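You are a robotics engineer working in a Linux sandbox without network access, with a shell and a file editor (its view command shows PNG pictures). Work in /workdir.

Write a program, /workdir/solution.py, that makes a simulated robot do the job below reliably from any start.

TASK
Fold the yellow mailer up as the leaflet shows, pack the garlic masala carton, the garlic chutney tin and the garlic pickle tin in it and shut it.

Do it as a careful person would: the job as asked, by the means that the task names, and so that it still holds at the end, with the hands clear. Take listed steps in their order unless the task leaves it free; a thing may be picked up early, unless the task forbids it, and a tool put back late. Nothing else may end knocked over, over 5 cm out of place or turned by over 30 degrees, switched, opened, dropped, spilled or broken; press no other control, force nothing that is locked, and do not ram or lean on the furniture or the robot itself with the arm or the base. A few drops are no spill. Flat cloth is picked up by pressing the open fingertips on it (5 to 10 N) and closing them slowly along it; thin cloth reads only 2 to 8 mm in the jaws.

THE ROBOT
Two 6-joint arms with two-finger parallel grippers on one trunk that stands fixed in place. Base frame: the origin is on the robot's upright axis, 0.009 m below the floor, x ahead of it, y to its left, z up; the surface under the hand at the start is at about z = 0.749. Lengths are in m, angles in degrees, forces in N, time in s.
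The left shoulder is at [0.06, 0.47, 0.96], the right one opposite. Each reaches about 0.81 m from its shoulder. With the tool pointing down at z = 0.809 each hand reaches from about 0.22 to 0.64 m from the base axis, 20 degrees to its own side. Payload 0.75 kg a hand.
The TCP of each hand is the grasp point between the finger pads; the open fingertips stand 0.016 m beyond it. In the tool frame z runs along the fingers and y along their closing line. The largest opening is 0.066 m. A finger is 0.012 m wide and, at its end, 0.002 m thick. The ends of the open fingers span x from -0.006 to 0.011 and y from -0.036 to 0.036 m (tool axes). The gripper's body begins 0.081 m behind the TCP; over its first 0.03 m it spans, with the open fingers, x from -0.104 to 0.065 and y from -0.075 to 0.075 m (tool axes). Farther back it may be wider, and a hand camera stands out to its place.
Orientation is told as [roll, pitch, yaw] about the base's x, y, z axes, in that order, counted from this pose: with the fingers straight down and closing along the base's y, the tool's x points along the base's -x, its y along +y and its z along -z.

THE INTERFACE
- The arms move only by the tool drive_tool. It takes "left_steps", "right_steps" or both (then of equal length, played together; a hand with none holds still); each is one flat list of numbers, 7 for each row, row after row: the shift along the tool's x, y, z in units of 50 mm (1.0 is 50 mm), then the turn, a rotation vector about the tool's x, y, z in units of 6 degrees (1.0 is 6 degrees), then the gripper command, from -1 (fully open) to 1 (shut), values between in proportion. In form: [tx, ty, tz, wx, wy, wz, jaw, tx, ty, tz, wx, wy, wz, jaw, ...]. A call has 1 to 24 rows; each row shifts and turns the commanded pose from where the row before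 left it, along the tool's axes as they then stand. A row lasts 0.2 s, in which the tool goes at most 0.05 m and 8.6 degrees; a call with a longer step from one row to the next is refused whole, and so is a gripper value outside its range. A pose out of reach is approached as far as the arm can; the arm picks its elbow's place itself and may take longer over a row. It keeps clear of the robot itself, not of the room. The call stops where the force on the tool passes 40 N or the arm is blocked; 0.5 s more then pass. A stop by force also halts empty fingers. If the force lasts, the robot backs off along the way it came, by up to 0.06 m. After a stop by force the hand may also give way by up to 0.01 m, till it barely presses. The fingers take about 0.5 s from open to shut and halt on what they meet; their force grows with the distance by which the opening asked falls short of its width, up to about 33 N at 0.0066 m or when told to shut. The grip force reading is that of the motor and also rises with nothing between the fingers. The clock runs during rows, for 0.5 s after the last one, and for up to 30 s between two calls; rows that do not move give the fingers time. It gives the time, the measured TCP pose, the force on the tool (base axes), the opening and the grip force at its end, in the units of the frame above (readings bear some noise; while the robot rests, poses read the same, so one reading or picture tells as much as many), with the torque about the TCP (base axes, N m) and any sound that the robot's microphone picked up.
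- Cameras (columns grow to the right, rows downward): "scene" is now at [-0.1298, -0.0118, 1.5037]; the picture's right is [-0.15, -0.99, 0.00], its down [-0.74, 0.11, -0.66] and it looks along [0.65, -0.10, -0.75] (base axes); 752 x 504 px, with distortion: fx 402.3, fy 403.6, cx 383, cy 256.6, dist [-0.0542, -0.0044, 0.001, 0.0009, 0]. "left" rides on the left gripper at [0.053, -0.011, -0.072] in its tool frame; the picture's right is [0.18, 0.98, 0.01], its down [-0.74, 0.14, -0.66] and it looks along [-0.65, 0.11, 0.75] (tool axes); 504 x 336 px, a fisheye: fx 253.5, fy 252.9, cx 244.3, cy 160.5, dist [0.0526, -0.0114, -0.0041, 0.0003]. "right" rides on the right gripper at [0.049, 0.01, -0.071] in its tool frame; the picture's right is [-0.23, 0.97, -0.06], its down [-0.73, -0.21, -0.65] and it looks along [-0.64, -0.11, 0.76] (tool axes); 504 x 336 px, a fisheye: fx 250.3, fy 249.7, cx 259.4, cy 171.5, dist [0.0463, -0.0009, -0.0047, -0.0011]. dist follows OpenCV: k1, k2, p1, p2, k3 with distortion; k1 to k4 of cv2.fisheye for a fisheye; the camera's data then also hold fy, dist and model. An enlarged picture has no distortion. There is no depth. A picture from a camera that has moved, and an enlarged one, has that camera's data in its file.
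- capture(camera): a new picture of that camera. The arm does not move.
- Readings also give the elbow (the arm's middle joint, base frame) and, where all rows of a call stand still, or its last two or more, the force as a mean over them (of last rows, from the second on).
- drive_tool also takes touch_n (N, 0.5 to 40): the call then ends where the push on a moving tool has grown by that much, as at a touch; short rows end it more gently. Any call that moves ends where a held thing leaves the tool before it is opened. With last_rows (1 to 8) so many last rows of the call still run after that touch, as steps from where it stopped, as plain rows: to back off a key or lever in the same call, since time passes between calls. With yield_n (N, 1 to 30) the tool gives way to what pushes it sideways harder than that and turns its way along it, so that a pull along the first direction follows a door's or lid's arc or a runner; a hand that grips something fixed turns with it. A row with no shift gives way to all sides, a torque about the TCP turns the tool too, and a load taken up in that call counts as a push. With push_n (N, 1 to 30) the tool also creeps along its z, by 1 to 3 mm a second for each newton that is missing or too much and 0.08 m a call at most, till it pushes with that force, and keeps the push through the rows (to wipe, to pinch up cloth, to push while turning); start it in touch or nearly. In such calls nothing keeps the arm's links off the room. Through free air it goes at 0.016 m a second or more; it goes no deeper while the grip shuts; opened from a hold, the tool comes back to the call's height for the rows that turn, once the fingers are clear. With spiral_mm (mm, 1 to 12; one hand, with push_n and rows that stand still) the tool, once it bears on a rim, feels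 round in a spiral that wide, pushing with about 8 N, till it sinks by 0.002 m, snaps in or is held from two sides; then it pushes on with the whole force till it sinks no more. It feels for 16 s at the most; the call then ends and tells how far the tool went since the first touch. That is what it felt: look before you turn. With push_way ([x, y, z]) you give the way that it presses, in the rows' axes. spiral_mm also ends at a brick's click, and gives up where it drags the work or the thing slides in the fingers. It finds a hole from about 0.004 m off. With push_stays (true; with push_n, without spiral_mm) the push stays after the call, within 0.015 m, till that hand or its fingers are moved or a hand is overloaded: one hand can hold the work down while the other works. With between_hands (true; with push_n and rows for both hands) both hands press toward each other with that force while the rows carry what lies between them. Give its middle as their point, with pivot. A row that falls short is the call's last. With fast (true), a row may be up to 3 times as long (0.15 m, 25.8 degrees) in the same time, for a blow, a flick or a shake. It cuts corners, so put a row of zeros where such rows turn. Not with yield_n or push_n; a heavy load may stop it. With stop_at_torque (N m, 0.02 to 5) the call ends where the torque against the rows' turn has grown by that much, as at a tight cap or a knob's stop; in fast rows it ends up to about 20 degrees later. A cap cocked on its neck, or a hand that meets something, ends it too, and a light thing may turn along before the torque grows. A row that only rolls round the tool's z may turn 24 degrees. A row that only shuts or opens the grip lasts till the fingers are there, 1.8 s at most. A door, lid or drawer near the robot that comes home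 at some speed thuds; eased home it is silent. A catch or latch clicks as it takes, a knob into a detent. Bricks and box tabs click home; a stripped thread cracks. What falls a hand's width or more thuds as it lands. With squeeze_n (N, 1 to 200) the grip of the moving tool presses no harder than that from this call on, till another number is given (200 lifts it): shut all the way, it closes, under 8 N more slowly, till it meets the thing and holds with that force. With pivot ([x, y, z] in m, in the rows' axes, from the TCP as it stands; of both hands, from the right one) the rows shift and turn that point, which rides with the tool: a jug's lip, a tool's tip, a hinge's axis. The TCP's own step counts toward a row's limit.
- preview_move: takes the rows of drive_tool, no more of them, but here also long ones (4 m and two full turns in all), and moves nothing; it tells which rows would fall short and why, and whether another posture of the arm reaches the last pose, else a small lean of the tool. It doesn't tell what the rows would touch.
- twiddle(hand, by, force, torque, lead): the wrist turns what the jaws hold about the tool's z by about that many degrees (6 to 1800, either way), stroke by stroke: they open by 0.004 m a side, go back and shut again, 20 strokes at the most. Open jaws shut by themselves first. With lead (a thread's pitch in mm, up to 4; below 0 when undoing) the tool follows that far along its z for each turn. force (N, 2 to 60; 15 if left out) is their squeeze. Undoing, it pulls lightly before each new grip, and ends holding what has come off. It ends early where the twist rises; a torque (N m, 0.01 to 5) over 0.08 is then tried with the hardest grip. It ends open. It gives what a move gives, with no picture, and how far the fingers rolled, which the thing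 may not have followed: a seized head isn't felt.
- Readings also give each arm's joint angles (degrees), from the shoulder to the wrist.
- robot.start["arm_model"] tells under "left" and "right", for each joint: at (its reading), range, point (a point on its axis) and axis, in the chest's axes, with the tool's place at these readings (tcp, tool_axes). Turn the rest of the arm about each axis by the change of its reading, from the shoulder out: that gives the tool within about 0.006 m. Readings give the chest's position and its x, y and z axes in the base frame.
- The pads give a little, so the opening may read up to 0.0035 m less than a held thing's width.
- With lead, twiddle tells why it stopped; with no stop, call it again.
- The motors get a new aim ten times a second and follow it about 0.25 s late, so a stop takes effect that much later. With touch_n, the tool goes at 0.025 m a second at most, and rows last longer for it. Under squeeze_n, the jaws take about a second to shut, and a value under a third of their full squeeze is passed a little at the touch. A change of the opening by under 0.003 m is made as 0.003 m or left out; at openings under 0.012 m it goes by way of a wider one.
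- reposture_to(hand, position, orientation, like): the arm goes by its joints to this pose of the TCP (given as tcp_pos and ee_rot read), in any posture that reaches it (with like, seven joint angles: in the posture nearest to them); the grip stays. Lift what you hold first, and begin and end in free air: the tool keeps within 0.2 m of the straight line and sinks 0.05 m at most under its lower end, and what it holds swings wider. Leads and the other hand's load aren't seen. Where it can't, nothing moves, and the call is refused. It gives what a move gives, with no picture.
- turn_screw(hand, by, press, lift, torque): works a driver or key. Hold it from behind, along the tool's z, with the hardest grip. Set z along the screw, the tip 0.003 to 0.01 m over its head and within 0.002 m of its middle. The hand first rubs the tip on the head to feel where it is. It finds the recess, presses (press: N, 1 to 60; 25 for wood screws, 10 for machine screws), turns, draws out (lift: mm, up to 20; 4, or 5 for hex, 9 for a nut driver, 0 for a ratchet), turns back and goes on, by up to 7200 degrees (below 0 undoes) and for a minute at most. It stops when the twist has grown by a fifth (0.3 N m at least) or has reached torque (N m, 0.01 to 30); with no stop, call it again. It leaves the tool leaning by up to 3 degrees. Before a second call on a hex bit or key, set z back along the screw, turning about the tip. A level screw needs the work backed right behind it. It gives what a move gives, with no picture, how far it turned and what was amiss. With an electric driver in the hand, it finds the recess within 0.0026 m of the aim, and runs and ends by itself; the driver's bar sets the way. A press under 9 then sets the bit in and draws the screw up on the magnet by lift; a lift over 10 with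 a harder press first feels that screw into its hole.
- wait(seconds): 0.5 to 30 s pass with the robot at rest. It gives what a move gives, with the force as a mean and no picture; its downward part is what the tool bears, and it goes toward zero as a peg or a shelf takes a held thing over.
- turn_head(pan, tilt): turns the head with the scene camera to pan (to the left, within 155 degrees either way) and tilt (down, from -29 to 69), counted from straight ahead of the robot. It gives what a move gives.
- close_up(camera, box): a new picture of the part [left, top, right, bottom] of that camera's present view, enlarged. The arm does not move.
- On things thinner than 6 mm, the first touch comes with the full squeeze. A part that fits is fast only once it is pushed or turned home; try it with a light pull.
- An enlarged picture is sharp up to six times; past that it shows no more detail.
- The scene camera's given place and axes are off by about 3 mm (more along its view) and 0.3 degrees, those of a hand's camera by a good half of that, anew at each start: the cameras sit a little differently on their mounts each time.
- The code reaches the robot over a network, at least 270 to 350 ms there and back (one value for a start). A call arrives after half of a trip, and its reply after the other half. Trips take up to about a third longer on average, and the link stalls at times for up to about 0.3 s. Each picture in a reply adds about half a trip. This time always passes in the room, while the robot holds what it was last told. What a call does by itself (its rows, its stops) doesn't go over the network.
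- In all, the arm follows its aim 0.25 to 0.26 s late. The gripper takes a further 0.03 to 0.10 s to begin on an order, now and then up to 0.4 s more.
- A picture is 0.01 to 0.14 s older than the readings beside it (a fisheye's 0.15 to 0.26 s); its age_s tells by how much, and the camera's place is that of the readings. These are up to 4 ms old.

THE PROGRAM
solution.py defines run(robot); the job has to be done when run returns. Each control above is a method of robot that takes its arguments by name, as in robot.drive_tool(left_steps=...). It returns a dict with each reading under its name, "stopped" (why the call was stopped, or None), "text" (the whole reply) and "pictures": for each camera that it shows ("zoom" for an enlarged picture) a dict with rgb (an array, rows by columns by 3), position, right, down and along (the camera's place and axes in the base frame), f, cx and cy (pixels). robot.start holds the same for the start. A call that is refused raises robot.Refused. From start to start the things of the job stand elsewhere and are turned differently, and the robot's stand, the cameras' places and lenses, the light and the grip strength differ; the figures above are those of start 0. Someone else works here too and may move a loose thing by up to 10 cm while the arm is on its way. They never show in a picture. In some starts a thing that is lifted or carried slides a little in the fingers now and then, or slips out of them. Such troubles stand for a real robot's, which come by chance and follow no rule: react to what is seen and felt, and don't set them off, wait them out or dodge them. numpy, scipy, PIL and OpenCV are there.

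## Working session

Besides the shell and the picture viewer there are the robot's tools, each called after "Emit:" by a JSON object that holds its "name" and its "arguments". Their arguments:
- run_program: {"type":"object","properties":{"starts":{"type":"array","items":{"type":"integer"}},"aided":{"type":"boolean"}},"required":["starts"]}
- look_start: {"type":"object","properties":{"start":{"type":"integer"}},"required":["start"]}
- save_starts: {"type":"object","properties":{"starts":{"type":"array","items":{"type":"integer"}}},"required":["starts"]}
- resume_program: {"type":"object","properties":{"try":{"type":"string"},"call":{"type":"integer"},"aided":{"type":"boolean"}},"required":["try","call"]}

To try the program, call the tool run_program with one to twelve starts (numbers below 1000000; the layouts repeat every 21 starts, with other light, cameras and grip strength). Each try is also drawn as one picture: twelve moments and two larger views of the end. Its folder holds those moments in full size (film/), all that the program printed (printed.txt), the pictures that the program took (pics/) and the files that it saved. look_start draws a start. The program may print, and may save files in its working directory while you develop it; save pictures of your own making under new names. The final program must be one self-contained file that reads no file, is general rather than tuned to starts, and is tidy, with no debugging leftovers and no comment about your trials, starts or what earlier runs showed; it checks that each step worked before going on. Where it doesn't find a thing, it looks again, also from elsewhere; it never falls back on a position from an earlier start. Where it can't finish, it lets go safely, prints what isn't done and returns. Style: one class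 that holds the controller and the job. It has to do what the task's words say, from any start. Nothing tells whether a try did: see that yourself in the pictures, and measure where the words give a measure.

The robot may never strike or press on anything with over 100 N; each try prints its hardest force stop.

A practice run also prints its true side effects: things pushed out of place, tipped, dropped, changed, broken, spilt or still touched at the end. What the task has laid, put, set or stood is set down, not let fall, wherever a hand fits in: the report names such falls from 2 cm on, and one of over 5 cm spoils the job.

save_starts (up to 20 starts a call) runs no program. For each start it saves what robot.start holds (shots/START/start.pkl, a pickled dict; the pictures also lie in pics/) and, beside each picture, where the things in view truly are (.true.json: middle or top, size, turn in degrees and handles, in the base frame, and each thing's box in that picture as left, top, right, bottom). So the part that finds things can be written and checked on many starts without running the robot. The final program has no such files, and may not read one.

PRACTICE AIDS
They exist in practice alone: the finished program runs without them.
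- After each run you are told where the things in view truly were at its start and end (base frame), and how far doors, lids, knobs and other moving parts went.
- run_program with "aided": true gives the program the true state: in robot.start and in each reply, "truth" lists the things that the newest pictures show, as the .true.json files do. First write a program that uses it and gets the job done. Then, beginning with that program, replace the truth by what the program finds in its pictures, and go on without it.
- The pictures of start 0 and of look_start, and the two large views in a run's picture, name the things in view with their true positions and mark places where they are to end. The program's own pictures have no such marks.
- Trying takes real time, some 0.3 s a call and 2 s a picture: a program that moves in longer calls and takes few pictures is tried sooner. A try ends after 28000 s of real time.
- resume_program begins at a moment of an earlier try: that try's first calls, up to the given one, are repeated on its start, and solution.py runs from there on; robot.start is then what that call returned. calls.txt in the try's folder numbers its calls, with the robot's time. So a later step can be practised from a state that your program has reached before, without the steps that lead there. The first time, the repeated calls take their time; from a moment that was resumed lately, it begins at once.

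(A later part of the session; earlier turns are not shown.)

Emit:
{"name": "run_program", "arguments": {"starts": [97,1022,35,77,98,34], "aided": true}}

```text
start 97: the program ran to its end; ended at 305 s after 156 calls; force stops 0; side effects: none; picture: runs/097_start97/film.png
truly, at the start (base frame, m): yellow mailer middle [0.239, 0.029, 0.738], turned -68.0 degrees; garlic masala carton middle [0.43, 0.324, 0.746], turned 62.0 degrees; yellow mailer inside top [0.243, 0.031, 0.739], turned -68.0 degrees; garlic chutney tin middle [0.678, -0.166, 0.747], turned 42.0 degrees; garlic pickle tin middle [0.586, -0.187, 0.748], turned 95.0 degrees; yellow mailer right inner wall middle [0.315, -0.155, 0.738], turned to 0.0 degrees (shut 90.0, open 0.0); yellow mailer left lid wing middle [0.369, 0.202, 0.738], turned to 0.0 degrees (shut 90.0, open 0.0); yellow mailer right wall top middle [0.302, -0.123, 0.738], turned to 0.0 degrees (shut 90.0, open 0.0); yellow mailer right back ear middle [0.371, -0.049, 0.738], turned to 0.0 degrees (shut 90.0, open 0.0); yellow mailer right outer wall middle [0.289, -0.091, 0.738], turned to 0.0 degrees (shut 90.0, open 0.0); yellow mailer left back ear middle [0.277, 0.178, 0.738], turned to 0.0 degrees (shut 90.0, open 0.0); yellow mailer lid middle [0.41, 0.1, 0.738], turned to -0.0 degrees (shut 90.0, open 0.0); yellow mailer tuck flap middle [0.491, 0.133, 0.738], turned to -0.0 degrees (shut 90.0, open 0.0); yellow mailer right lid wing middle [0.453, -0.002, 0.738], turned to 0.0 degrees (shut 90.0, open 0.0); yellow mailer back wall middle [0.325, 0.065, 0.738], turned to -0.0 degrees (shut 90.0, open 0.0); yellow mailer right front ear middle [0.201, -0.119, 0.738], turned to -0.0 degrees (shut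 90.0, open 0.0)
truly, at the end (base frame, m): yellow mailer middle [0.392, -0.07, 0.738], turned -68.0 degrees; garlic masala carton middle [0.445, 0.361, 0.746], turned 63.0 degrees; yellow mailer inside top [0.396, -0.068, 0.739], turned -68.0 degrees; garlic chutney tin middle [0.669, -0.361, 0.747], turned 7.0 degrees; garlic pickle tin middle [0.609, -0.291, 0.748], turned 95.0 degrees; yellow mailer right front ear middle [0.353, -0.218, 0.738], turned to 0.1 degrees (shut 90.0, open 0.0); yellow mailer right inner wall middle [0.467, -0.255, 0.738], turned to 0.0 degrees (shut 90.0, open 0.0); yellow mailer right lid wing middle [0.501, -0.145, 0.861], turned to 0.1 degrees (shut 90.0, open 0.0); yellow mailer right wall top middle [0.454, -0.223, 0.738], turned to 0.0 degrees (shut 90.0, open 0.0); yellow mailer right outer wall middle [0.441, -0.19, 0.738], turned to 0.0 degrees (shut 90.0, open 0.0); yellow mailer right back ear middle [0.501, -0.158, 0.768], turned to -7.2 degrees (shut 90.0, open 0.0); yellow mailer tuck flap middle [0.468, -0.039, 0.948], turned to -0.0 degrees (shut 90.0, open 0.0); leaflet middle [0.685, 0.269, 0.869], turned -74.0 degrees; yellow mailer left lid wing middle [0.419, 0.06, 0.861], turned to 0.1 degrees (shut 90.0, open 0.0); yellow mailer front wall middle [0.306, -0.104, 0.738], turned to 0.7 degrees (shut 90.0, open 0.0); yellow mailer lid middle [0.46, -0.042, 0.86], turned to 0.1 degrees (shut 90.0, open 0.0)
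truly, parts that move: yellow mailer right inner wall turns from 90 (shut) to 0 (open) degrees: 0 at the start, 0 to 0 on the way, 0 at the end; yellow mailer left lid wing turns from 90 (shut) to 0 (open) degrees: 0 at the start, 0 to 0.1 on the way, 0.1 at the end; yellow mailer right wall top turns from 90 (shut) to 0 (open) degrees: 0 at the start, 0 to 0 on the way, 0 at the end; yellow mailer right back ear turns from 90 (shut) to 0 (open) degrees: 0 at the start, -18.2 to 0.1 on the way, -7.2 at the end; yellow mailer right outer wall turns from 90 (shut) to 0 (open) degrees: 0 at the start, 0 to 0 on the way, 0 at the end; yellow mailer left back ear turns from 90 (shut) to 0 (open) degrees: 0 at the start, -23.1 to 61.1 on the way, 3.7 at the end; yellow mailer lid turns from 90 (shut) to 0 (open) degrees: -0 at the start, -0 to 0.1 on the way, 0.1 at the end; yellow mailer tuck flap turns from 90 (shut) to 0 (open) degrees: -0 at the start, -0 to -0 on the way, -0 at the end

start 1022: the program ran to its end; ended at 427 s after 219 calls; force stops 0; side effects: none; picture: runs/097_start1022/film.png
truly, at the start (base frame, m): yellow mailer middle [0.278, 0.023, 0.732], turned -59.0 degrees; garlic masala carton middle [0.43, 0.392, 0.741], turned 89.0 degrees; yellow mailer inside top [0.281, 0.025, 0.733], turned -59.0 degrees; garlic chutney tin middle [0.212, -0.271, 0.74], turned 117.0 degrees; garlic pickle tin middle [0.38, -0.308, 0.743], turned -135.0 degrees; yellow mailer right inner wall middle [0.379, -0.148, 0.732], turned to 0.0 degrees (shut 90.0, open 0.0); yellow mailer right wall top middle [0.361, -0.119, 0.732], turned to 0.0 degrees (shut 90.0, open 0.0); yellow mailer right outer wall middle [0.344, -0.089, 0.732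], turned to 0.0 degrees (shut 90.0, open 0.0); yellow mailer right front ear middle [0.261, -0.129, 0.732], turned to -0.0 degrees (shut 90.0, open 0.0); yellow mailer left outer wall middle [0.211, 0.135, 0.732], turned to 0.0 degrees (shut 90.0, open 0.0); yellow mailer back wall middle [0.358, 0.071, 0.732], turned to -0.0 degrees (shut 90.0, open 0.0); yellow mailer left back ear middle [0.294, 0.175, 0.732], turned to 0.0 degrees (shut 90.0, open 0.0); yellow mailer left wall top middle [0.194, 0.165, 0.732], turned to 0.0 degrees (shut 90.0, open 0.0); yellow mailer front wall middle [0.198, -0.024, 0.732], turned to 0.0 degrees (shut 90.0, open 0.0); yellow mailer left front ear middle [0.136, 0.082, 0.732], turned to -0.0 degrees (shut 90.0, open 0.0); yellow mailer right back ear middle [0.419, -0.036, 0.732], turned to 0.0 degrees (shut 90.0, open 0.0)
truly, at the end (base frame, m): yellow mailer middle [0.39, -0.067, 0.732], turned -71.0 degrees; garlic masala carton middle [0.43, 0.392, 0.741], turned 89.0 degrees; yellow mailer inside top [0.394, -0.065, 0.733], turned -71.0 degrees; garlic chutney tin middle [0.302, -0.483, 0.74], turned 82.0 degrees; garlic pickle tin middle [0.434, -0.422, 0.743], turned -135.0 degrees; yellow mailer right inner wall middle [0.456, -0.255, 0.732], turned to -0.0 degrees (shut 90.0, open 0.0); yellow mailer right front ear middle [0.344, -0.213, 0.732], turned to 0.1 degrees (shut 90.0, open 0.0); yellow mailer right lid wing middle [0.495, -0.147, 0.855], turned to 0.0 degrees (shut 90.0, open 0.0); yellow mailer right wall top middle [0.445, -0.222, 0.732], turned to -0.0 degrees (shut 90.0, open 0.0); yellow mailer right outer wall middle [0.433, -0.189, 0.732], turned to 0.0 degrees (shut 90.0, open 0.0); yellow mailer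 right back ear middle [0.495, -0.159, 0.762], turned to -7.9 degrees (shut 90.0, open 0.0); yellow mailer tuck flap middle [0.466, -0.04, 0.942], turned to -0.0 degrees (shut 90.0, open 0.0); yellow mailer lid middle [0.458, -0.043, 0.854], turned to 0.1 degrees (shut 90.0, open 0.0); yellow mailer front wall middle [0.302, -0.098, 0.732], turned to 0.5 degrees (shut 90.0, open 0.0); yellow mailer left lid wing middle [0.422, 0.062, 0.855], turned to 0.0 degrees (shut 90.0, open 0.0); yellow mailer back wall middle [0.451, -0.045, 0.764], turned to 84.8 degrees (shut 90.0, open 0.0)
truly, parts that move: yellow mailer right inner wall turns from 90 (shut) to 0 (open) degrees: 0 at the start, 0 to 0 on the way, -0 at the end; yellow mailer right wall top turns from 90 (shut) to 0 (open) degrees: 0 at the start, 0 to 0 on the way, -0 at the end; yellow mailer right outer wall turns from 90 (shut) to 0 (open) degrees: 0 at the start, 0 to 0 on the way, 0 at the end; yellow mailer right front ear turns from 90 (shut) to 0 (open) degrees: -0 at the start, -0 to 0.1 on the way, 0.1 at the end; yellow mailer left outer wall turns from 90 (shut) to 0 (open) degrees: 0 at the start, 0 to 2.2 on the way, 0.4 at the end; yellow mailer back wall turns from 90 (shut) to 0 (open) degrees: -0 at the start, -0 to 144.4 on the way, 84.8 at the end; yellow mailer left back ear turns from 90 (shut) to 0 (open) degrees: 0 at the start, -23.3 to 58.2 on the way, 3.5 at the end; yellow mailer left wall top turns from 90 (shut) to 0 (open) degrees: 0 at the start, 0 to 0 on the way, 0 at the end
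Trouble with 2: the left back_ear does not come up off the table.

start 35: the program ran to its end; ended at 280 s after 139 calls; force stops 0; side effects: none; picture: runs/097_start35/film.png
truly, at the start (base frame, m): yellow mailer middle [0.278, 0.023, 0.732], turned -59.0 degrees; garlic masala carton middle [0.43, 0.392, 0.741], turned 89.0 degrees; yellow mailer inside top [0.281, 0.025, 0.733], turned -59.0 degrees; garlic chutney tin middle [0.212, -0.271, 0.74], turned 117.0 degrees; garlic pickle tin middle [0.38, -0.308, 0.743], turned -135.0 degrees; yellow mailer right inner wall middle [0.379, -0.148, 0.732], turned to 0.0 degrees (shut 90.0, open 0.0); yellow mailer right wall top middle [0.361, -0.119, 0.732], turned to 0.0 degrees (shut 90.0, open 0.0); yellow mailer right outer wall middle [0.344, -0.089, 0.732], turned to 0.0 degrees (shut 90.0, open 0.0); yellow mailer right front ear middle [0.261, -0.129, 0.732], turned to -0.0 degrees (shut 90.0, open 0.0); yellow mailer right back ear middle [0.419, -0.036, 0.732], turned to 0.0 degrees (shut 90.0, open 0.0); yellow mailer left outer wall middle [0.211, 0.135, 0.732], turned to 0.0 degrees (shut 90.0, open 0.0); yellow mailer back wall middle [0.358, 0.07, 0.732], turned to -0.0 degrees (shut 90.0, open 0.0); yellow mailer left back ear middle [0.294, 0.175, 0.732], turned to 0.0 degrees (shut 90.0, open 0.0); yellow mailer right lid wing middle [0.493, 0.022, 0.732], turned to 0.0 degrees (shut 90.0, open 0.0); yellow mailer front wall middle [0.198, -0.024, 0.732], turned to 0.0 degrees (shut 90.0, open 0.0); yellow mailer left wall top middle [0.194, 0.165, 0.732], turned to 0.0 degrees (shut 90.0, open 0.0)
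truly, at the end (base frame, m): yellow mailer middle [0.386, -0.067, 0.732], turned -69.0 degrees; garlic masala carton middle [0.43, 0.392, 0.741], turned 89.0 degrees; yellow mailer inside top [0.39, -0.065, 0.733], turned -69.0 degrees; garlic chutney tin middle [0.321, -0.464, 0.74], turned 82.0 degrees; garlic pickle tin middle [0.428, -0.421, 0.743], turned -135.0 degrees; yellow mailer right front ear middle [0.345, -0.214, 0.733], turned to 0.4 degrees (shut 90.0, open 0.0); yellow mailer right inner wall middle [0.458, -0.252, 0.732], turned to 0.0 degrees (shut 90.0, open 0.0); yellow mailer right wall top middle [0.446, -0.22, 0.732], turned to -0.0 degrees (shut 90.0, open 0.0); yellow mailer right lid wing middle [0.494, -0.143, 0.855], turned to 0.3 degrees (shut 90.0, open 0.0); yellow mailer right outer wall middle [0.433, -0.188, 0.732], turned to 0.2 degrees (shut 90.0, open 0.0); yellow mailer right back ear middle [0.493, -0.156, 0.762], turned to -7.6 degrees (shut 90.0, open 0.0); yellow mailer front wall middle [0.299, -0.1, 0.732], turned to 0.7 degrees (shut 90.0, open 0.0); yellow mailer tuck flap middle [0.461, -0.038, 0.942], turned to -0.0 degrees (shut 90.0, open 0.0); yellow mailer left lid wing middle [0.414, 0.062, 0.855], turned to 0.1 degrees (shut 90.0, open 0.0); yellow mailer lid middle [0.454, -0.04, 0.854], turned to 0.2 degrees (shut 90.0, open 0.0); yellow mailer back wall middle [0.446, -0.043, 0.764], turned to 84.7 degrees (shut 90.0, open 0.0)
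truly, parts that move: yellow mailer right inner wall turns from 90 (shut) to 0 (open) degrees: 0 at the start, 0 to 0 on the way, 0 at the end; yellow mailer right wall top turns from 90 (shut) to 0 (open) degrees: 0 at the start, 0 to 0 on the way, -0 at the end; yellow mailer right outer wall turns from 90 (shut) to 0 (open) degrees: 0 at the start, 0 to 0.3 on the way, 0.2 at the end; yellow mailer right front ear turns from 90 (shut) to 0 (open) degrees: -0 at the start, -0 to 0.4 on the way, 0.4 at the end; yellow mailer right back ear turns from 90 (shut) to 0 (open) degrees: 0 at the start, -18.6 to 0.4 on the way, -7.6 at the end; yellow mailer left outer wall turns from 90 (shut) to 0 (open) degrees: 0 at the start, 0 to 2.1 on the way, 0.4 at the end; yellow mailer back wall turns from 90 (shut) to 0 (open) degrees: -0 at the start, -0.2 to 144.2 on the way, 84.7 at the end; yellow mailer left back ear turns from 90 (shut) to 0 (open) degrees: 0 at the start, -23.3 to 61.4 on the way, 3.7 at the end

start 77: the program ran to its end; ended at 341 s after 175 calls; force stops 0; side effects: none; picture: runs/097_start77/film.png
truly, at the start (base frame, m): yellow mailer middle [0.278, 0.023, 0.732], turned -59.0 degrees; garlic masala carton middle [0.43, 0.392, 0.741], turned 89.0 degrees; yellow mailer inside top [0.281, 0.025, 0.733], turned -59.0 degrees; garlic chutney tin middle [0.212, -0.271, 0.74], turned 117.0 degrees; garlic pickle tin middle [0.38, -0.308, 0.743], turned -135.0 degrees; yellow mailer lid middle [0.436, 0.117, 0.732], turned to -0.0 degrees (shut 90.0, open 0.0); yellow mailer left lid wing middle [0.381, 0.212, 0.732], turned to 0.0 degrees (shut 90.0, open 0.0); yellow mailer back wall middle [0.358, 0.07, 0.732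], turned to -0.0 degrees (shut 90.0, open 0.0); yellow mailer left back ear middle [0.294, 0.175, 0.732], turned to 0.0 degrees (shut 90.0, open 0.0); yellow mailer tuck flap middle [0.512, 0.161, 0.732], turned to -0.0 degrees (shut 90.0, open 0.0); yellow mailer right inner wall middle [0.379, -0.148, 0.732], turned to 0.0 degrees (shut 90.0, open 0.0); yellow mailer right lid wing middle [0.493, 0.022, 0.732], turned to 0.0 degrees (shut 90.0, open 0.0); yellow mailer left outer wall middle [0.211, 0.135, 0.732], turned to 0.0 degrees (shut 90.0, open 0.0); yellow mailer right wall top middle [0.361, -0.119, 0.732], turned to 0.0 degrees (shut 90.0, open 0.0); yellow mailer right back ear middle [0.419, -0.036, 0.732], turned to 0.0 degrees (shut 90.0, open 0.0); yellow mailer left wall top middle [0.194, 0.165, 0.732], turned to 0.0 degrees (shut 90.0, open 0.0)
truly, at the end (base frame, m): yellow mailer middle [0.398, -0.072, 0.732], turned -67.0 degrees; garlic masala carton middle [0.43, 0.392, 0.741], turned 89.0 degrees; yellow mailer inside top [0.402, -0.071, 0.733], turned -67.0 degrees; garlic chutney tin middle [0.329, -0.472, 0.74], turned 82.0 degrees; garlic pickle tin middle [0.432, -0.429, 0.743], turned -135.0 degrees; yellow mailer right front ear middle [0.361, -0.221, 0.733], turned to 0.2 degrees (shut 90.0, open 0.0); yellow mailer right inner wall middle [0.475, -0.256, 0.732], turned to -0.0 degrees (shut 90.0, open 0.0); yellow mailer right wall top middle [0.462, -0.225, 0.732], turned to -0.0 degrees (shut 90.0, open 0.0); yellow mailer right lid wing middle [0.511, -0.145, 0.855], turned to 0.1 degrees (shut 90.0, open 0.0); yellow mailer right outer wall middle [0.448, -0.192, 0.732], turned to 0.1 degrees (shut 90.0, open 0.0); yellow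 mailer right back ear middle [0.506, -0.16, 0.762], turned to -1.1 degrees (shut 90.0, open 0.0); yellow mailer front wall middle [0.313, -0.108, 0.733], turned to 1.0 degrees (shut 90.0, open 0.0); yellow mailer tuck flap middle [0.477, -0.04, 0.941], turned to -0.0 degrees (shut 90.0, open 0.0); yellow mailer lid middle [0.468, -0.043, 0.854], turned to 0.1 degrees (shut 90.0, open 0.0); yellow mailer left lid wing middle [0.426, 0.059, 0.855], turned to 0.0 degrees (shut 90.0, open 0.0); yellow mailer back wall middle [0.458, -0.047, 0.763], turned to 83.4 degrees (shut 90.0, open 0.0)
truly, parts that move: yellow mailer lid turns from 90 (shut) to 0 (open) degrees: -0 at the start, -0 to 0.1 on the way, 0.1 at the end; yellow mailer left lid wing turns from 90 (shut) to 0 (open) degrees: 0 at the start, 0 to 0 on the way, 0 at the end; yellow mailer back wall turns from 90 (shut) to 0 (open) degrees: -0 at the start, -0 to 142.6 on the way, 83.4 at the end; yellow mailer left back ear turns from 90 (shut) to 0 (open) degrees: 0 at the start, -22.5 to 63.6 on the way, 3.9 at the end; yellow mailer tuck flap turns from 90 (shut) to 0 (open) degrees: -0 at the start, -0 to -0 on the way, -0 at the end; yellow mailer right inner wall turns from 90 (shut) to 0 (open) degrees: 0 at the start, 0 to 0 on the way, -0 at the end; yellow mailer right lid wing turns from 90 (shut) to 0 (open) degrees: 0 at the start, 0 to 0.1 on the way, 0.1 at the end; yellow mailer left outer wall turns from 90 (shut) to 0 (open) degrees: 0 at the start, 0 to 2.6 on the way, 0.4 at the end

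start 98: the program ran to its end; ended at 295 s after 148 calls; force stops 0; side effects: none; picture: runs/097_start98/film.png
truly, at the start (base frame, m): yellow mailer middle [0.278, 0.023, 0.732], turned -59.0 degrees; garlic masala carton middle [0.43, 0.392, 0.741], turned 89.0 degrees; yellow mailer inside top [0.281, 0.025, 0.733], turned -59.0 degrees; garlic chutney tin middle [0.212, -0.271, 0.74], turned 117.0 degrees; garlic pickle tin middle [0.38, -0.308, 0.743], turned -135.0 degrees; yellow mailer back wall middle [0.358, 0.071, 0.732], turned to -0.0 degrees (shut 90.0, open 0.0); yellow mailer left back ear middle [0.294, 0.175, 0.732], turned to 0.0 degrees (shut 90.0, open 0.0); yellow mailer lid middle [0.436, 0.117, 0.732], turned to -0.0 degrees (shut 90.0, open 0.0); yellow mailer left lid wing middle [0.381, 0.213, 0.732], turned to 0.0 degrees (shut 90.0, open 0.0); yellow mailer left outer wall middle [0.211, 0.135, 0.732], turned to 0.0 degrees (shut 90.0, open 0.0); yellow mailer right wall top middle [0.361, -0.119, 0.732], turned to 0.0 degrees (shut 90.0, open 0.0); yellow mailer right front ear middle [0.261, -0.129, 0.732], turned to -0.0 degrees (shut 90.0, open 0.0); yellow mailer right inner wall middle [0.379, -0.148, 0.732], turned to 0.0 degrees (shut 90.0, open 0.0); yellow mailer left wall top middle [0.194, 0.165, 0.732], turned to 0.0 degrees (shut 90.0, open 0.0); yellow mailer right outer wall middle [0.344, -0.089, 0.732], turned to 0.0 degrees (shut 90.0, open 0.0); yellow mailer left inner wall middle [0.176, 0.195, 0.732], turned to 0.0 degrees (shut 90.0, open 0.0)
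truly, at the end (base frame, m): yellow mailer middle [0.389, -0.07, 0.732], turned -69.0 degrees; garlic masala carton middle [0.43, 0.392, 0.741], turned 89.0 degrees; yellow mailer inside top [0.393, -0.068, 0.733], turned -69.0 degrees; garlic chutney tin middle [0.328, -0.47, 0.74], turned 82.0 degrees; garlic pickle tin middle [0.431, -0.425, 0.743], turned -135.0 degrees; yellow mailer right front ear middle [0.347, -0.217, 0.733], turned to 0.3 degrees (shut 90.0, open 0.0); yellow mailer right inner wall middle [0.461, -0.256, 0.732], turned to -0.1 degrees (shut 90.0, open 0.0); yellow mailer right wall top middle [0.448, -0.224, 0.732], turned to -0.1 degrees (shut 90.0, open 0.0); yellow mailer right lid wing middle [0.497, -0.146, 0.855], turned to 0.3 degrees (shut 90.0, open 0.0); yellow mailer right outer wall middle [0.436, -0.191, 0.732], turned to 0.1 degrees (shut 90.0, open 0.0); yellow mailer right back ear middle [0.496, -0.16, 0.762], turned to -6.4 degrees (shut 90.0, open 0.0); yellow mailer front wall middle [0.303, -0.103, 0.733], turned to 1.1 degrees (shut 90.0, open 0.0); yellow mailer tuck flap middle [0.465, -0.04, 0.942], turned to -0.0 degrees (shut 90.0, open 0.0); yellow mailer left lid wing middle [0.418, 0.06, 0.855], turned to 0.0 degrees (shut 90.0, open 0.0); yellow mailer lid middle [0.458, -0.043, 0.854], turned to 0.2 degrees (shut 90.0, open 0.0); yellow mailer back wall middle [0.449, -0.047, 0.764], turned to 84.3 degrees (shut 90.0, open 0.0)
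truly, parts that move: yellow mailer back wall turns from 90 (shut) to 0 (open) degrees: -0 at the start, -0.1 to 143.7 on the way, 84.3 at the end; yellow mailer left back ear turns from 90 (shut) to 0 (open) degrees: 0 at the start, -23.5 to 65.2 on the way, 4 at the end; yellow mailer lid turns from 90 (shut) to 0 (open) degrees: -0 at the start, -0 to 0.2 on the way, 0.2 at the end; yellow mailer left lid wing turns from 90 (shut) to 0 (open) degrees: 0 at the start, 0 to 0 on the way, 0 at the end; yellow mailer left outer wall turns from 90 (shut) to 0 (open) degrees: 0 at the start, 0 to 1.6 on the way, 0.4 at the end; yellow mailer right wall top turns from 90 (shut) to 0 (open) degrees: 0 at the start, -0.1 to 0 on the way, -0.1 at the end; yellow mailer right front ear turns from 90 (shut) to 0 (open) degrees: -0 at the start, -0 to 0.3 on the way, 0.3 at the end; yellow mailer right inner wall turns from 90 (shut) to 0 (open) degrees: 0 at the start, -0.1 to 0 on the way, -0.1 at the end

start 34: the program ran to its end; ended at 324 s after 165 calls; force stops 0; side effects: none; picture: runs/097_start34/film.png
truly, at the start (base frame, m): yellow mailer middle [0.239, 0.029, 0.738], turned -68.0 degrees; garlic masala carton middle [0.43, 0.324, 0.746], turned 62.0 degrees; yellow mailer inside top [0.243, 0.031, 0.739], turned -68.0 degrees; garlic chutney tin middle [0.678, -0.166, 0.747], turned 42.0 degrees; garlic pickle tin middle [0.586, -0.187, 0.748], turned 95.0 degrees; yellow mailer right inner wall middle [0.315, -0.155, 0.738], turned to 0.0 degrees (shut 90.0, open 0.0); yellow mailer right wall top middle [0.302, -0.123, 0.738], turned to 0.0 degrees (shut 90.0, open 0.0); yellow mailer right outer wall middle [0.289, -0.091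, 0.738], turned to 0.0 degrees (shut 90.0, open 0.0); yellow mailer right back ear middle [0.371, -0.049, 0.738], turned to 0.0 degrees (shut 90.0, open 0.0); yellow mailer right front ear middle [0.201, -0.119, 0.738], turned to -0.0 degrees (shut 90.0, open 0.0); yellow mailer left back ear middle [0.277, 0.178, 0.738], turned to 0.0 degrees (shut 90.0, open 0.0); yellow mailer left lid wing middle [0.369, 0.202, 0.738], turned to 0.0 degrees (shut 90.0, open 0.0); yellow mailer back wall middle [0.325, 0.065, 0.738], turned to -0.0 degrees (shut 90.0, open 0.0); yellow mailer lid middle [0.41, 0.1, 0.738], turned to -0.0 degrees (shut 90.0, open 0.0); yellow mailer left outer wall middle [0.19, 0.15, 0.738], turned to 0.0 degrees (shut 90.0, open 0.0); yellow mailer right lid wing middle [0.453, -0.002, 0.738], turned to 0.0 degrees (shut 90.0, open 0.0)
truly, at the end (base frame, m): yellow mailer middle [0.397, -0.064, 0.738], turned -67.0 degrees; garlic masala carton middle [0.447, 0.35, 0.746], turned 62.0 degrees; yellow mailer inside top [0.401, -0.063, 0.739], turned -67.0 degrees; garlic chutney tin middle [0.672, -0.36, 0.747], turned 7.0 degrees; garlic pickle tin middle [0.611, -0.287, 0.748], turned 96.0 degrees; yellow mailer right front ear middle [0.361, -0.213, 0.739], turned to 0.1 degrees (shut 90.0, open 0.0); yellow mailer right inner wall middle [0.476, -0.247, 0.738], turned to -0.1 degrees (shut 90.0, open 0.0); yellow mailer right wall top middle [0.462, -0.216, 0.738], turned to -0.1 degrees (shut 90.0, open 0.0); yellow mailer right lid wing middle [0.512, -0.135, 0.861], turned to 0.0 degrees (shut 90.0, open 0.0); yellow mailer right outer wall middle [0.449, -0.184, 0.738], turned to 0.1 degrees (shut 90.0, open 0.0); yellow mailer right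 back ear middle [0.506, -0.151, 0.768], turned to -1.1 degrees (shut 90.0, open 0.0); yellow mailer left lid wing middle [0.425, 0.068, 0.861], turned to 0.1 degrees (shut 90.0, open 0.0); leaflet middle [0.685, 0.269, 0.869], turned -74.0 degrees; yellow mailer tuck flap middle [0.479, -0.029, 0.947], turned to -0.0 degrees (shut 90.0, open 0.0); yellow mailer front wall middle [0.312, -0.101, 0.738], turned to 0.9 degrees (shut 90.0, open 0.0); yellow mailer lid middle [0.469, -0.034, 0.86], turned to -0.0 degrees (shut 90.0, open 0.0)
truly, parts that move: yellow mailer right inner wall turns from 90 (shut) to 0 (open) degrees: 0 at the start, -0.1 to 0 on the way, -0.1 at the end; yellow mailer right wall top turns from 90 (shut) to 0 (open) degrees: 0 at the start, -0.1 to 0 on the way, -0.1 at the end; yellow mailer right outer wall turns from 90 (shut) to 0 (open) degrees: 0 at the start, 0 to 0.1 on the way, 0.1 at the end; yellow mailer right back ear turns from 90 (shut) to 0 (open) degrees: 0 at the start, -1.1 to 0.1 on the way, -1.1 at the end; yellow mailer right front ear turns from 90 (shut) to 0 (open) degrees: -0 at the start, -0 to 0.1 on the way, 0.1 at the end; yellow mailer left back ear turns from 90 (shut) to 0 (open) degrees: 0 at the start, -20.8 to 62.5 on the way, 3.8 at the end; yellow mailer left lid wing turns from 90 (shut) to 0 (open) degrees: 0 at the start, 0 to 0.1 on the way, 0.1 at the end; yellow mailer back wall turns from 90 (shut) to 0 (open) degrees: -0 at the start, -0 to 141.7 on the way, 82.6 at the end
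```

```bash
cd /workdir && for s in 97 1022 35 77 98 34; do echo == $s; grep -E "lift_edge" runs/097_start$s/log.txt | grep -vE "lift_edge:(23|24|25|37)" | sed -E 's/^[0-9]+ [0-9]+s +(> )?(look )?raise_wall:12.lift_edge:([0-9]+)(.stroke:1)?( l w0.0)?/\3/; s/ r w.*//; s/(True|False) met.* err/err/' | tr -s ' ' | tr '\n' ' ' | sed 's/ 26 off/\n26 off/g'; echo; done
```

```text
== 97
26 off[ 0.9 -2.4 3.5] F19  30 off[ 0.5 -0.9 1.1] F15 31 off[ 0.3 0.9 -2.3] F14 32 off[ 0.1 -5.7 1.9] F6 38 err[ 1. 1. 2.9 -0.4] 
26 off[ 0.6 -0.9 3.8] F30  30 off[ 0.5 -1.4 0.8] F18 31 off[-0.2 0.5 -2.4] F14 32 off[-0.1 -5.3 4.2] F8 38 err[ 0.7 0.5 2.9 -0.4] Lbe28 
== 1022
26 off[-0.3 -1.1 3.5] F24  30 off[ 0.2 -0.9 -0. ] F14 31 off[ 0.2 1.2 -3.8] F13 32 off[ 0.1 -4.2 0.2] F8 38 err[-2.9 -2.9 0.5 0.4] 
26 off[ 0.3 -1.4 4.1] F27  30 off[ 0.4 -2.3 2.2] F17 31 off[-0.2 -0.9 -1.3] F13 32 off[-0.1 -4.2 0. ] F8 38 err[-3.2 -2.8 0.5 -0.4] 
26 off[ 0.2 -0.6 2.9] F25  30 off[ 0.4 -1.3 -0.1] F22 31 off[ 0.5 -0.4 -3.1] F14 32 off[-0.6 -5.3 0.6] F8 38 err[-3. -3.2 0.5 -0.2] 
26 off[-0.2 -0.8 4.2] F23  30 off[ 0.3 -2.1 2.7] F13 31 off[ 0.5 -0.2 -1.2] F11 32 off[-0.2 -3.3 0.4] F8 38 err[-3.5 -3.2 0.5 0.6] 
26 off[-0.7 -0.9 1.7] F17  30 off[-0.6 -1.2 -0.1] F21 31 off[-0.5 0.7 -3.6] F15 32 off[-1.7 -5.2 0.3] F7 38 err[-3. -3.2 0.5 0.3] 
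26 off[ 0.8 -2.1 5. ] F25  30 off[ 0.5 -2.3 2.4] F16 31 off[-0.1 -0.4 -0.8] F17 32 off[-1.4 -5.9 0.4] F7 38 err[-3.5 -2.9 0.5 -0.2] 
26 off[ 0.8 -1.1 3.1] F17  30 off[-0.9 -1.6 0.1] F17 31 off[-0.7 -0.1 -2.3] F10 32 off[-2.7 -4.9 0.2] F8 38 err[-3.4 -2.5 0.5 0.5] 
26 off[0.1 0.3 2.1] F20  30 off[0.3 7.1 1.3] F39 31 off[ 1.2 1.2 -2.1] F12 32 off[ 1.6 -2.1 2.5] F6 38 err[-3.2 -2.2 0.5 0.4] Lbe26 
== 35
26 off[-0.9 -1.5 2.3] F20  30 off[ 0.2 -1.6 0.5] F23 31 off[ 0.3 0.6 -3. ] F14 32 off[ 0.7 -5.8 4.4] F7 38 err[ 5.4 -3.6 2.4 0.3] Lbe27 
== 77
26 off[-0.1 -2.3 3.3] F20  30 off[-0.5 -0.9 0.2] F13 31 off[-1.7 1.3 -3.8] F11 32 off[-1.9 -0.3 -1.1] F9 38 err[-2.8 4.5 0.6 0.5] 
26 off[ 0.1 -1. 4. ] F25  30 off[ 2.9 -2. 1.5] F17 31 off[ 3.3 -0.1 -1.8] F14 32 off[ 2.8 -4.7 0.5] F7 38 err[-2.2 4. 0.6 0.3] 
26 off[-0.2 -1. 2.9] F22  30 off[ 0.5 -0.9 0.2] F19 31 off[ 0.3 -0.3 -2.7] F14 32 off[-1.3 -5.6 2.4] F7 38 err[-2.4 3.7 0.6 0.5] 
26 off[ 1.1 -1.7 4.4] F25  30 off[ 1.7 -1.1 2.3] F12 31 off[ 0.8 0.3 -0.9] F10 32 off[-0.8 -2.9 -1. ] F8 38 err[-2.3 4.4 0.6 -0.2] 
26 off[ 1.9 -2.1 1.8] F13  30 off[ 2.2 -0.6 0.2] F23 31 off[ 2.3 1.5 -3.8] F11 32 off[ 0.6 -5.9 2.1] F6 38 err[-2.2 3.8 0.6 -0.1] Lbe30 
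== 98
26 off[-1.6 -0.9 2.5] F22  30 off[-1.4 6. -0.1] F38 31 off[-0.3 1.7 -1.9] F15 32 off[ 0.6 -4.5 0.9] F7 38 err[ 0.8 -0.1 2.7 0.3] 
26 off[-0.7 -0.5 2.7] F18  30 off[-0.1 2.3 0.7] F18 31 off[ 0.1 3.9 -3.5] F14 32 off[ 0.5 -4.8 4.8] F6 38 err[ 1. -0.8 2.7 0.2] Lbe30 
== 34
26 off[-1.4 -1.9 4. ] F27  30 off[-0. -2.5 2.3] F16 31 off[ 0.6 -1. -1. ] F13 32 off[-0.8 -7.2 0.7] F6 38 err[-1.2 -1.7 1. -0.3] 
26 off[-1.5 -1.5 4.5] F27  30 off[-0. -1.8 2.3] F13 31 off[ 0.9 0. -0.4] F13 32 off[-1.4 -5.3 1.6] F8 38 err[-1. -1.9 1. 0.4] 
26 off[-0.3 -1.2 3.2] F26  30 off[ 0.7 -0.8 0.2] F23 31 off[ 1.8 0.7 -2.9] F15 32 off[-0.4 -5. 2.8] F7 38 err[-1.2 -2.6 1. 0.1] Lbe29 
```

```bash
cd /workdir; cat tools/build.py; grep -E "MARK" runs/097_start1022/log.txt; python tools/build.py trace=lift_edge.stroke,stroke snap split=2 until=2 from=097_start1022:1
```

```text
"""build.py [final] | [cheat] [snap] [trace=a,b] [until=N] [from=RUN:MARK]"""
import sys,glob,pickle,zlib,base64
A=dict((a.split('=')+[1])[:2] for a in sys.argv[1:])
s=''.join(open(f).read().rstrip('\n')+'\n\n' for f in sorted(glob.glob('/workdir/src/?_*.py'))).rstrip('\n')+'\n'
if 'final' not in A:
    st=None
    if 'from' in A:
        r,m=A['from'].split(':'); f=glob.glob(f'/workdir/runs/{r}*/state_{m}.pkl'); assert len(f)==1,f; b=open(f[0],'rb').read(); st=base64.b64encode(zlib.compress(b)); print('resume',f[0].split('/')[-2],'call',pickle.loads(b)['n'])
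    s+=f"\nCHEAT={'cheat' in A}; SNAP={'snap' in A}; TRACE={A['trace'].split(',') if 'trace' in A else []}; UNTIL={A.get('until',99)}; SPLIT={A.get('split',999)}; SHOVE=[{A.get('shove','')}]; STATE={st}\n"+open('/workdir/tools/debug.py').read()
if 'hack' in A: s+='\n'+open(A['hack']).read()
compile(s,'s','exec'); open('/workdir/solution.py','w').write(s)
61 93s MARK 0
96 161s MARK 1
214 416s MARK 2
resume 097_start1022 call 96
```

Emit:
{"name": "resume_program", "arguments": {"try": "097_start1022", "call": 96, "aided": true}}

```text
start 1022: the program ran to its end; ended at 338 s after 124 calls; force stops 0; side effects: none; picture: runs/098_start1022/film.png
truly, at the start (base frame, m): yellow mailer middle [0.278, 0.023, 0.732], turned -59.0 degrees; garlic masala carton middle [0.43, 0.392, 0.741], turned 89.0 degrees; yellow mailer inside top [0.281, 0.025, 0.733], turned -59.0 degrees; garlic chutney tin middle [0.212, -0.271, 0.74], turned 117.0 degrees; garlic pickle tin middle [0.38, -0.308, 0.743], turned -135.0 degrees; yellow mailer right inner wall middle [0.379, -0.148, 0.732], turned to 0.0 degrees (shut 90.0, open 0.0); yellow mailer right wall top middle [0.361, -0.119, 0.732], turned to 0.0 degrees (shut 90.0, open 0.0); yellow mailer right outer wall middle [0.344, -0.089, 0.732], turned to 0.0 degrees (shut 90.0, open 0.0); yellow mailer right front ear middle [0.261, -0.129, 0.732], turned to -0.0 degrees (shut 90.0, open 0.0); yellow mailer left outer wall middle [0.211, 0.135, 0.732], turned to 0.0 degrees (shut 90.0, open 0.0); yellow mailer back wall middle [0.358, 0.071, 0.732], turned to -0.0 degrees (shut 90.0, open 0.0); yellow mailer left back ear middle [0.294, 0.175, 0.732], turned to 0.0 degrees (shut 90.0, open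 0.0); yellow mailer left wall top middle [0.194, 0.165, 0.732], turned to 0.0 degrees (shut 90.0, open 0.0); yellow mailer front wall middle [0.198, -0.024, 0.732], turned to 0.0 degrees (shut 90.0, open 0.0); yellow mailer left front ear middle [0.136, 0.082, 0.732], turned to -0.0 degrees (shut 90.0, open 0.0); yellow mailer right back ear middle [0.419, -0.036, 0.732], turned to 0.0 degrees (shut 90.0, open 0.0)
truly, at the end (base frame, m): yellow mailer middle [0.397, -0.067, 0.732], turned -68.0 degrees; garlic masala carton middle [0.43, 0.392, 0.741], turned 89.0 degrees; yellow mailer inside top [0.4, -0.066, 0.733], turned -68.0 degrees; garlic chutney tin middle [0.302, -0.483, 0.74], turned 82.0 degrees; garlic pickle tin middle [0.434, -0.422, 0.743], turned -135.0 degrees; yellow mailer right front ear middle [0.357, -0.215, 0.733], turned to 0.1 degrees (shut 90.0, open 0.0); yellow mailer right inner wall middle [0.471, -0.252, 0.732], turned to -0.1 degrees (shut 90.0, open 0.0); yellow mailer right wall top middle [0.458, -0.22, 0.732], turned to -0.1 degrees (shut 90.0, open 0.0); yellow mailer right lid wing middle [0.506, -0.142, 0.855], turned to 0.3 degrees (shut 90.0, open 0.0); yellow mailer right outer wall middle [0.445, -0.188, 0.732], turned to 0.1 degrees (shut 90.0, open 0.0); yellow mailer right back ear middle [0.505, -0.155, 0.762], turned to -7.2 degrees (shut 90.0, open 0.0); yellow mailer front wall middle [0.311, -0.102, 0.733], turned to 1.0 degrees (shut 90.0, open 0.0); yellow mailer tuck flap middle [0.472, -0.037, 0.942], turned to -0.0 degrees (shut 90.0, open 0.0); yellow mailer left lid wing middle [0.423, 0.063, 0.855], turned to 0.0 degrees (shut 90.0, open 0.0); yellow mailer lid middle [0.465, -0.04, 0.854], turned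 to 0.1 degrees (shut 90.0, open 0.0); yellow mailer back wall middle [0.457, -0.043, 0.764], turned to 84.5 degrees (shut 90.0, open 0.0)
truly, parts that move: yellow mailer right inner wall turns from 90 (shut) to 0 (open) degrees: 0 at the start, -0.1 to 0 on the way, -0.1 at the end; yellow mailer right wall top turns from 90 (shut) to 0 (open) degrees: 0 at the start, -0.1 to 0 on the way, -0.1 at the end; yellow mailer right outer wall turns from 90 (shut) to 0 (open) degrees: 0 at the start, 0 to 0.1 on the way, 0.1 at the end; yellow mailer right front ear turns from 90 (shut) to 0 (open) degrees: -0 at the start, -0 to 0.1 on the way, 0.1 at the end; yellow mailer left outer wall turns from 90 (shut) to 0 (open) degrees: 0 at the start, 0 to 2.6 on the way, 0.4 at the end; yellow mailer back wall turns from 90 (shut) to 0 (open) degrees: -0 at the start, -0.1 to 144 on the way, 84.5 at the end; yellow mailer left back ear turns from 90 (shut) to 0 (open) degrees: 0 at the start, -23 to 60.7 on the way, 3.7 at the end; yellow mailer left wall top turns from 90 (shut) to 0 (open) degrees: 0 at the start, 0 to 0.5 on the way, 0.5 at the end
```

```bash
cd /workdir && grep -E "lift_edge" runs/098_start1022/log.txt | sed -E 's/^[0-9]+ [0-9]+s +(> )?(look )?raise_wall:12.lift_edge:([0-9]+)(.stroke:1)?( l w0.0)?/\3/; s/ r w[0-9.]+ off\[[^]]*\] F[0-9]+//' | tr -s ' ' | head -50; ls runs/098_start1022/pics | head -50
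```

```text
30 off[1.2 1.3 1.7] F23 TRUE[277. 23. 732. 31. 0.] 
30 off[ 0.8 -1.3 0.1] F17 TRUE[279. 27. 732. 28. 0.] 
31 off[ 0.9 -0.5 -1.5] F10 TRUE[279. 27. 732. 28. 0.] 
31 off[ 0.7 0.3 -2.9] F13 TRUE[279. 27. 732. 28. 0.] 
31 off[ 0.6 0.7 -3.5] F13 TRUE[279. 27. 732. 28. 0.] 
32 off[ 0.2 -7.1 1.6] F7 TRUE[279. 27. 732. 28. 0.] 
32 off[ 0.5 -8.8 1. ] F9 TRUE[279. 27. 732. 28. 0.] 
32 off[ 0.6 -8.7 1.4] F10 TRUE[279. 28. 732. 28. 0.] 
32 off[ 0.5 -8.5 0.7] F9 TRUE[279. 28. 732. 28. 0.] 
32 off[ 0.5 -8.6 1.7] F7 TRUE[279. 28. 732. 28. 0.] 
32 off[ 0.1 -8. 1.2] F8 TRUE[279. 28. 732. 28. 0.] 
32 off[ 0.5 -7. 0.2] F8 TRUE[279. 28. 732. 28. 0.] 
32 off[-0.1 -5.8 0. ] F9 TRUE[279. 28. 732. 28. 0.] 
32 off[ 0.3 -5. 1. ] F6 TRUE[279. 28. 732. 28. 0.] 
32 off[ 0.5 -5. 1. ] F7 TRUE[279. 28. 732. 28. 0.] 
37 off[ 0.1 -0.9 -0.6] F5 TRUE[279. 28. 732. 28. 0.] 
37 off[-0.7 1.1 -2.9] F11 TRUE[279. 28. 732. 28. 0.] 
37 off[ 0.1 1.4 -2.5] F11 TRUE[279. 28. 732. 28. 0.] 
37 off[ 1.6 0.9 -2.3] F11 TRUE[279. 28. 732. 28. 0.] 
37 off[-0.3 0.9 -2.8] F11 TRUE[279. 28. 732. 28. 0.] 
38 True met1.00 M[275.4 24.9 732.5 28.3] err[-3.6 -3.1 0.5 0.3] 
30 off[-1. 0.9 2. ] F22 TRUE[279. 28. 732. 28. 0.] 
30 off[ 0.6 -0.7 0.1] F18 TRUE[279. 28. 732. 28. 0.] 
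31 off[ 0.8 0.1 -1.5] F10 TRUE[279. 28. 732. 28. 0.] 
31 off[ 1.1 0.9 -3.1] F14 TRUE[279. 28. 732. 28. 0.] 
31 off[ 1. 1.3 -3.8] F13 TRUE[279. 28. 732. 28. 0.] 
32 off[ 1.3 1.5 -4.3] F13 TRUE[279. 28. 732. 28. 0.] Lbe4.8
32 off[ 1.2 1.5 -4.6] F13 TRUE[279. 28. 732. 28. 0.] Lbe10.3
32 off[ 1.5 1.9 -3.8] F14 TRUE[279. 28. 732. 28. 0.] Lbe16.2
32 off[ 1.5 1.9 -4. ] F13 TRUE[279. 28. 732. 28. 0.] Lbe21.0
32 off[ 1.7 1.6 -2.5] F13 TRUE[279. 28. 732. 28. 0.] Lbe28.2
32 off[ 1.5 1.8 -2.2] F13 TRUE[279. 28. 732. 28. 0.] Lbe34.0
32 off[ 1.6 -0.4 0.9] F9 TRUE[279. 28. 732. 28. 0.] Lbe43.1
32 off[ 0.6 -3.7 2.1] F4 TRUE[279. 28. 732. 28. 0.] Lbe53.4
32 off[ 0.7 -4.3 2. ] F6 TRUE[279. 28. 732. 28. 0.] Lbe59.0
32 off[ 1.1 -3.1 1.3] F6 TRUE[279. 28. 732. 28. 0.] Lbe60.7
37 off[ 0.2 -0.6 -0.2] F5 TRUE[279. 28. 732. 28. 0.] Lbe38.6
37 off[-0.5 1.3 -2.3] F11 TRUE[279. 28. 732. 28. 0.] Lbe30.7
37 off[ 0.9 1.4 -2.6] F12 TRUE[279. 28. 732. 28. 0.] Lbe30.7
37 off[ 0.7 1.7 -2.4] F11 TRUE[279. 28. 732. 28. 0.] Lbe30.7
37 off[ 0.3 1.7 -1.8] F11 TRUE[279. 28. 732. 28. 0.] Lbe30.7
38 True met0.99 M[275.7 25.3 732.5 28. ] err[-3.3 -2.7 0.5 -0. ] Lbe30
120_scene.json
120_scene.png
122_zoom.json
122_zoom.png
127_zoom.json
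127_zoom.png
135_zoom.json
135_zoom.png
138_zoom.json
138_zoom.png
140_zoom.json
140_zoom.png
142_zoom.json
142_zoom.png
144_zoom.json
144_zoom.png
146_zoom.json
146_zoom.png
148_zoom.json
148_zoom.png
151_zoom.json
151_zoom.png
153_zoom.json
153_zoom.png
155_zoom.json
155_zoom.png
157_zoom.json
157_zoom.png
159_zoom.json
159_zoom.png
161_zoom.json
161_zoom.png
164_zoom.json
164_zoom.png
166_zoom.json
166_zoom.png
168_zoom.json
168_zoom.png
170_zoom.json
170_zoom.png
172_zoom.json
172_zoom.png
174_zoom.json
174_zoom.png
176_zoom.json
176_zoom.png
177_zoom.json
177_zoom.png
184_zoom.json
184_zoom.png
```

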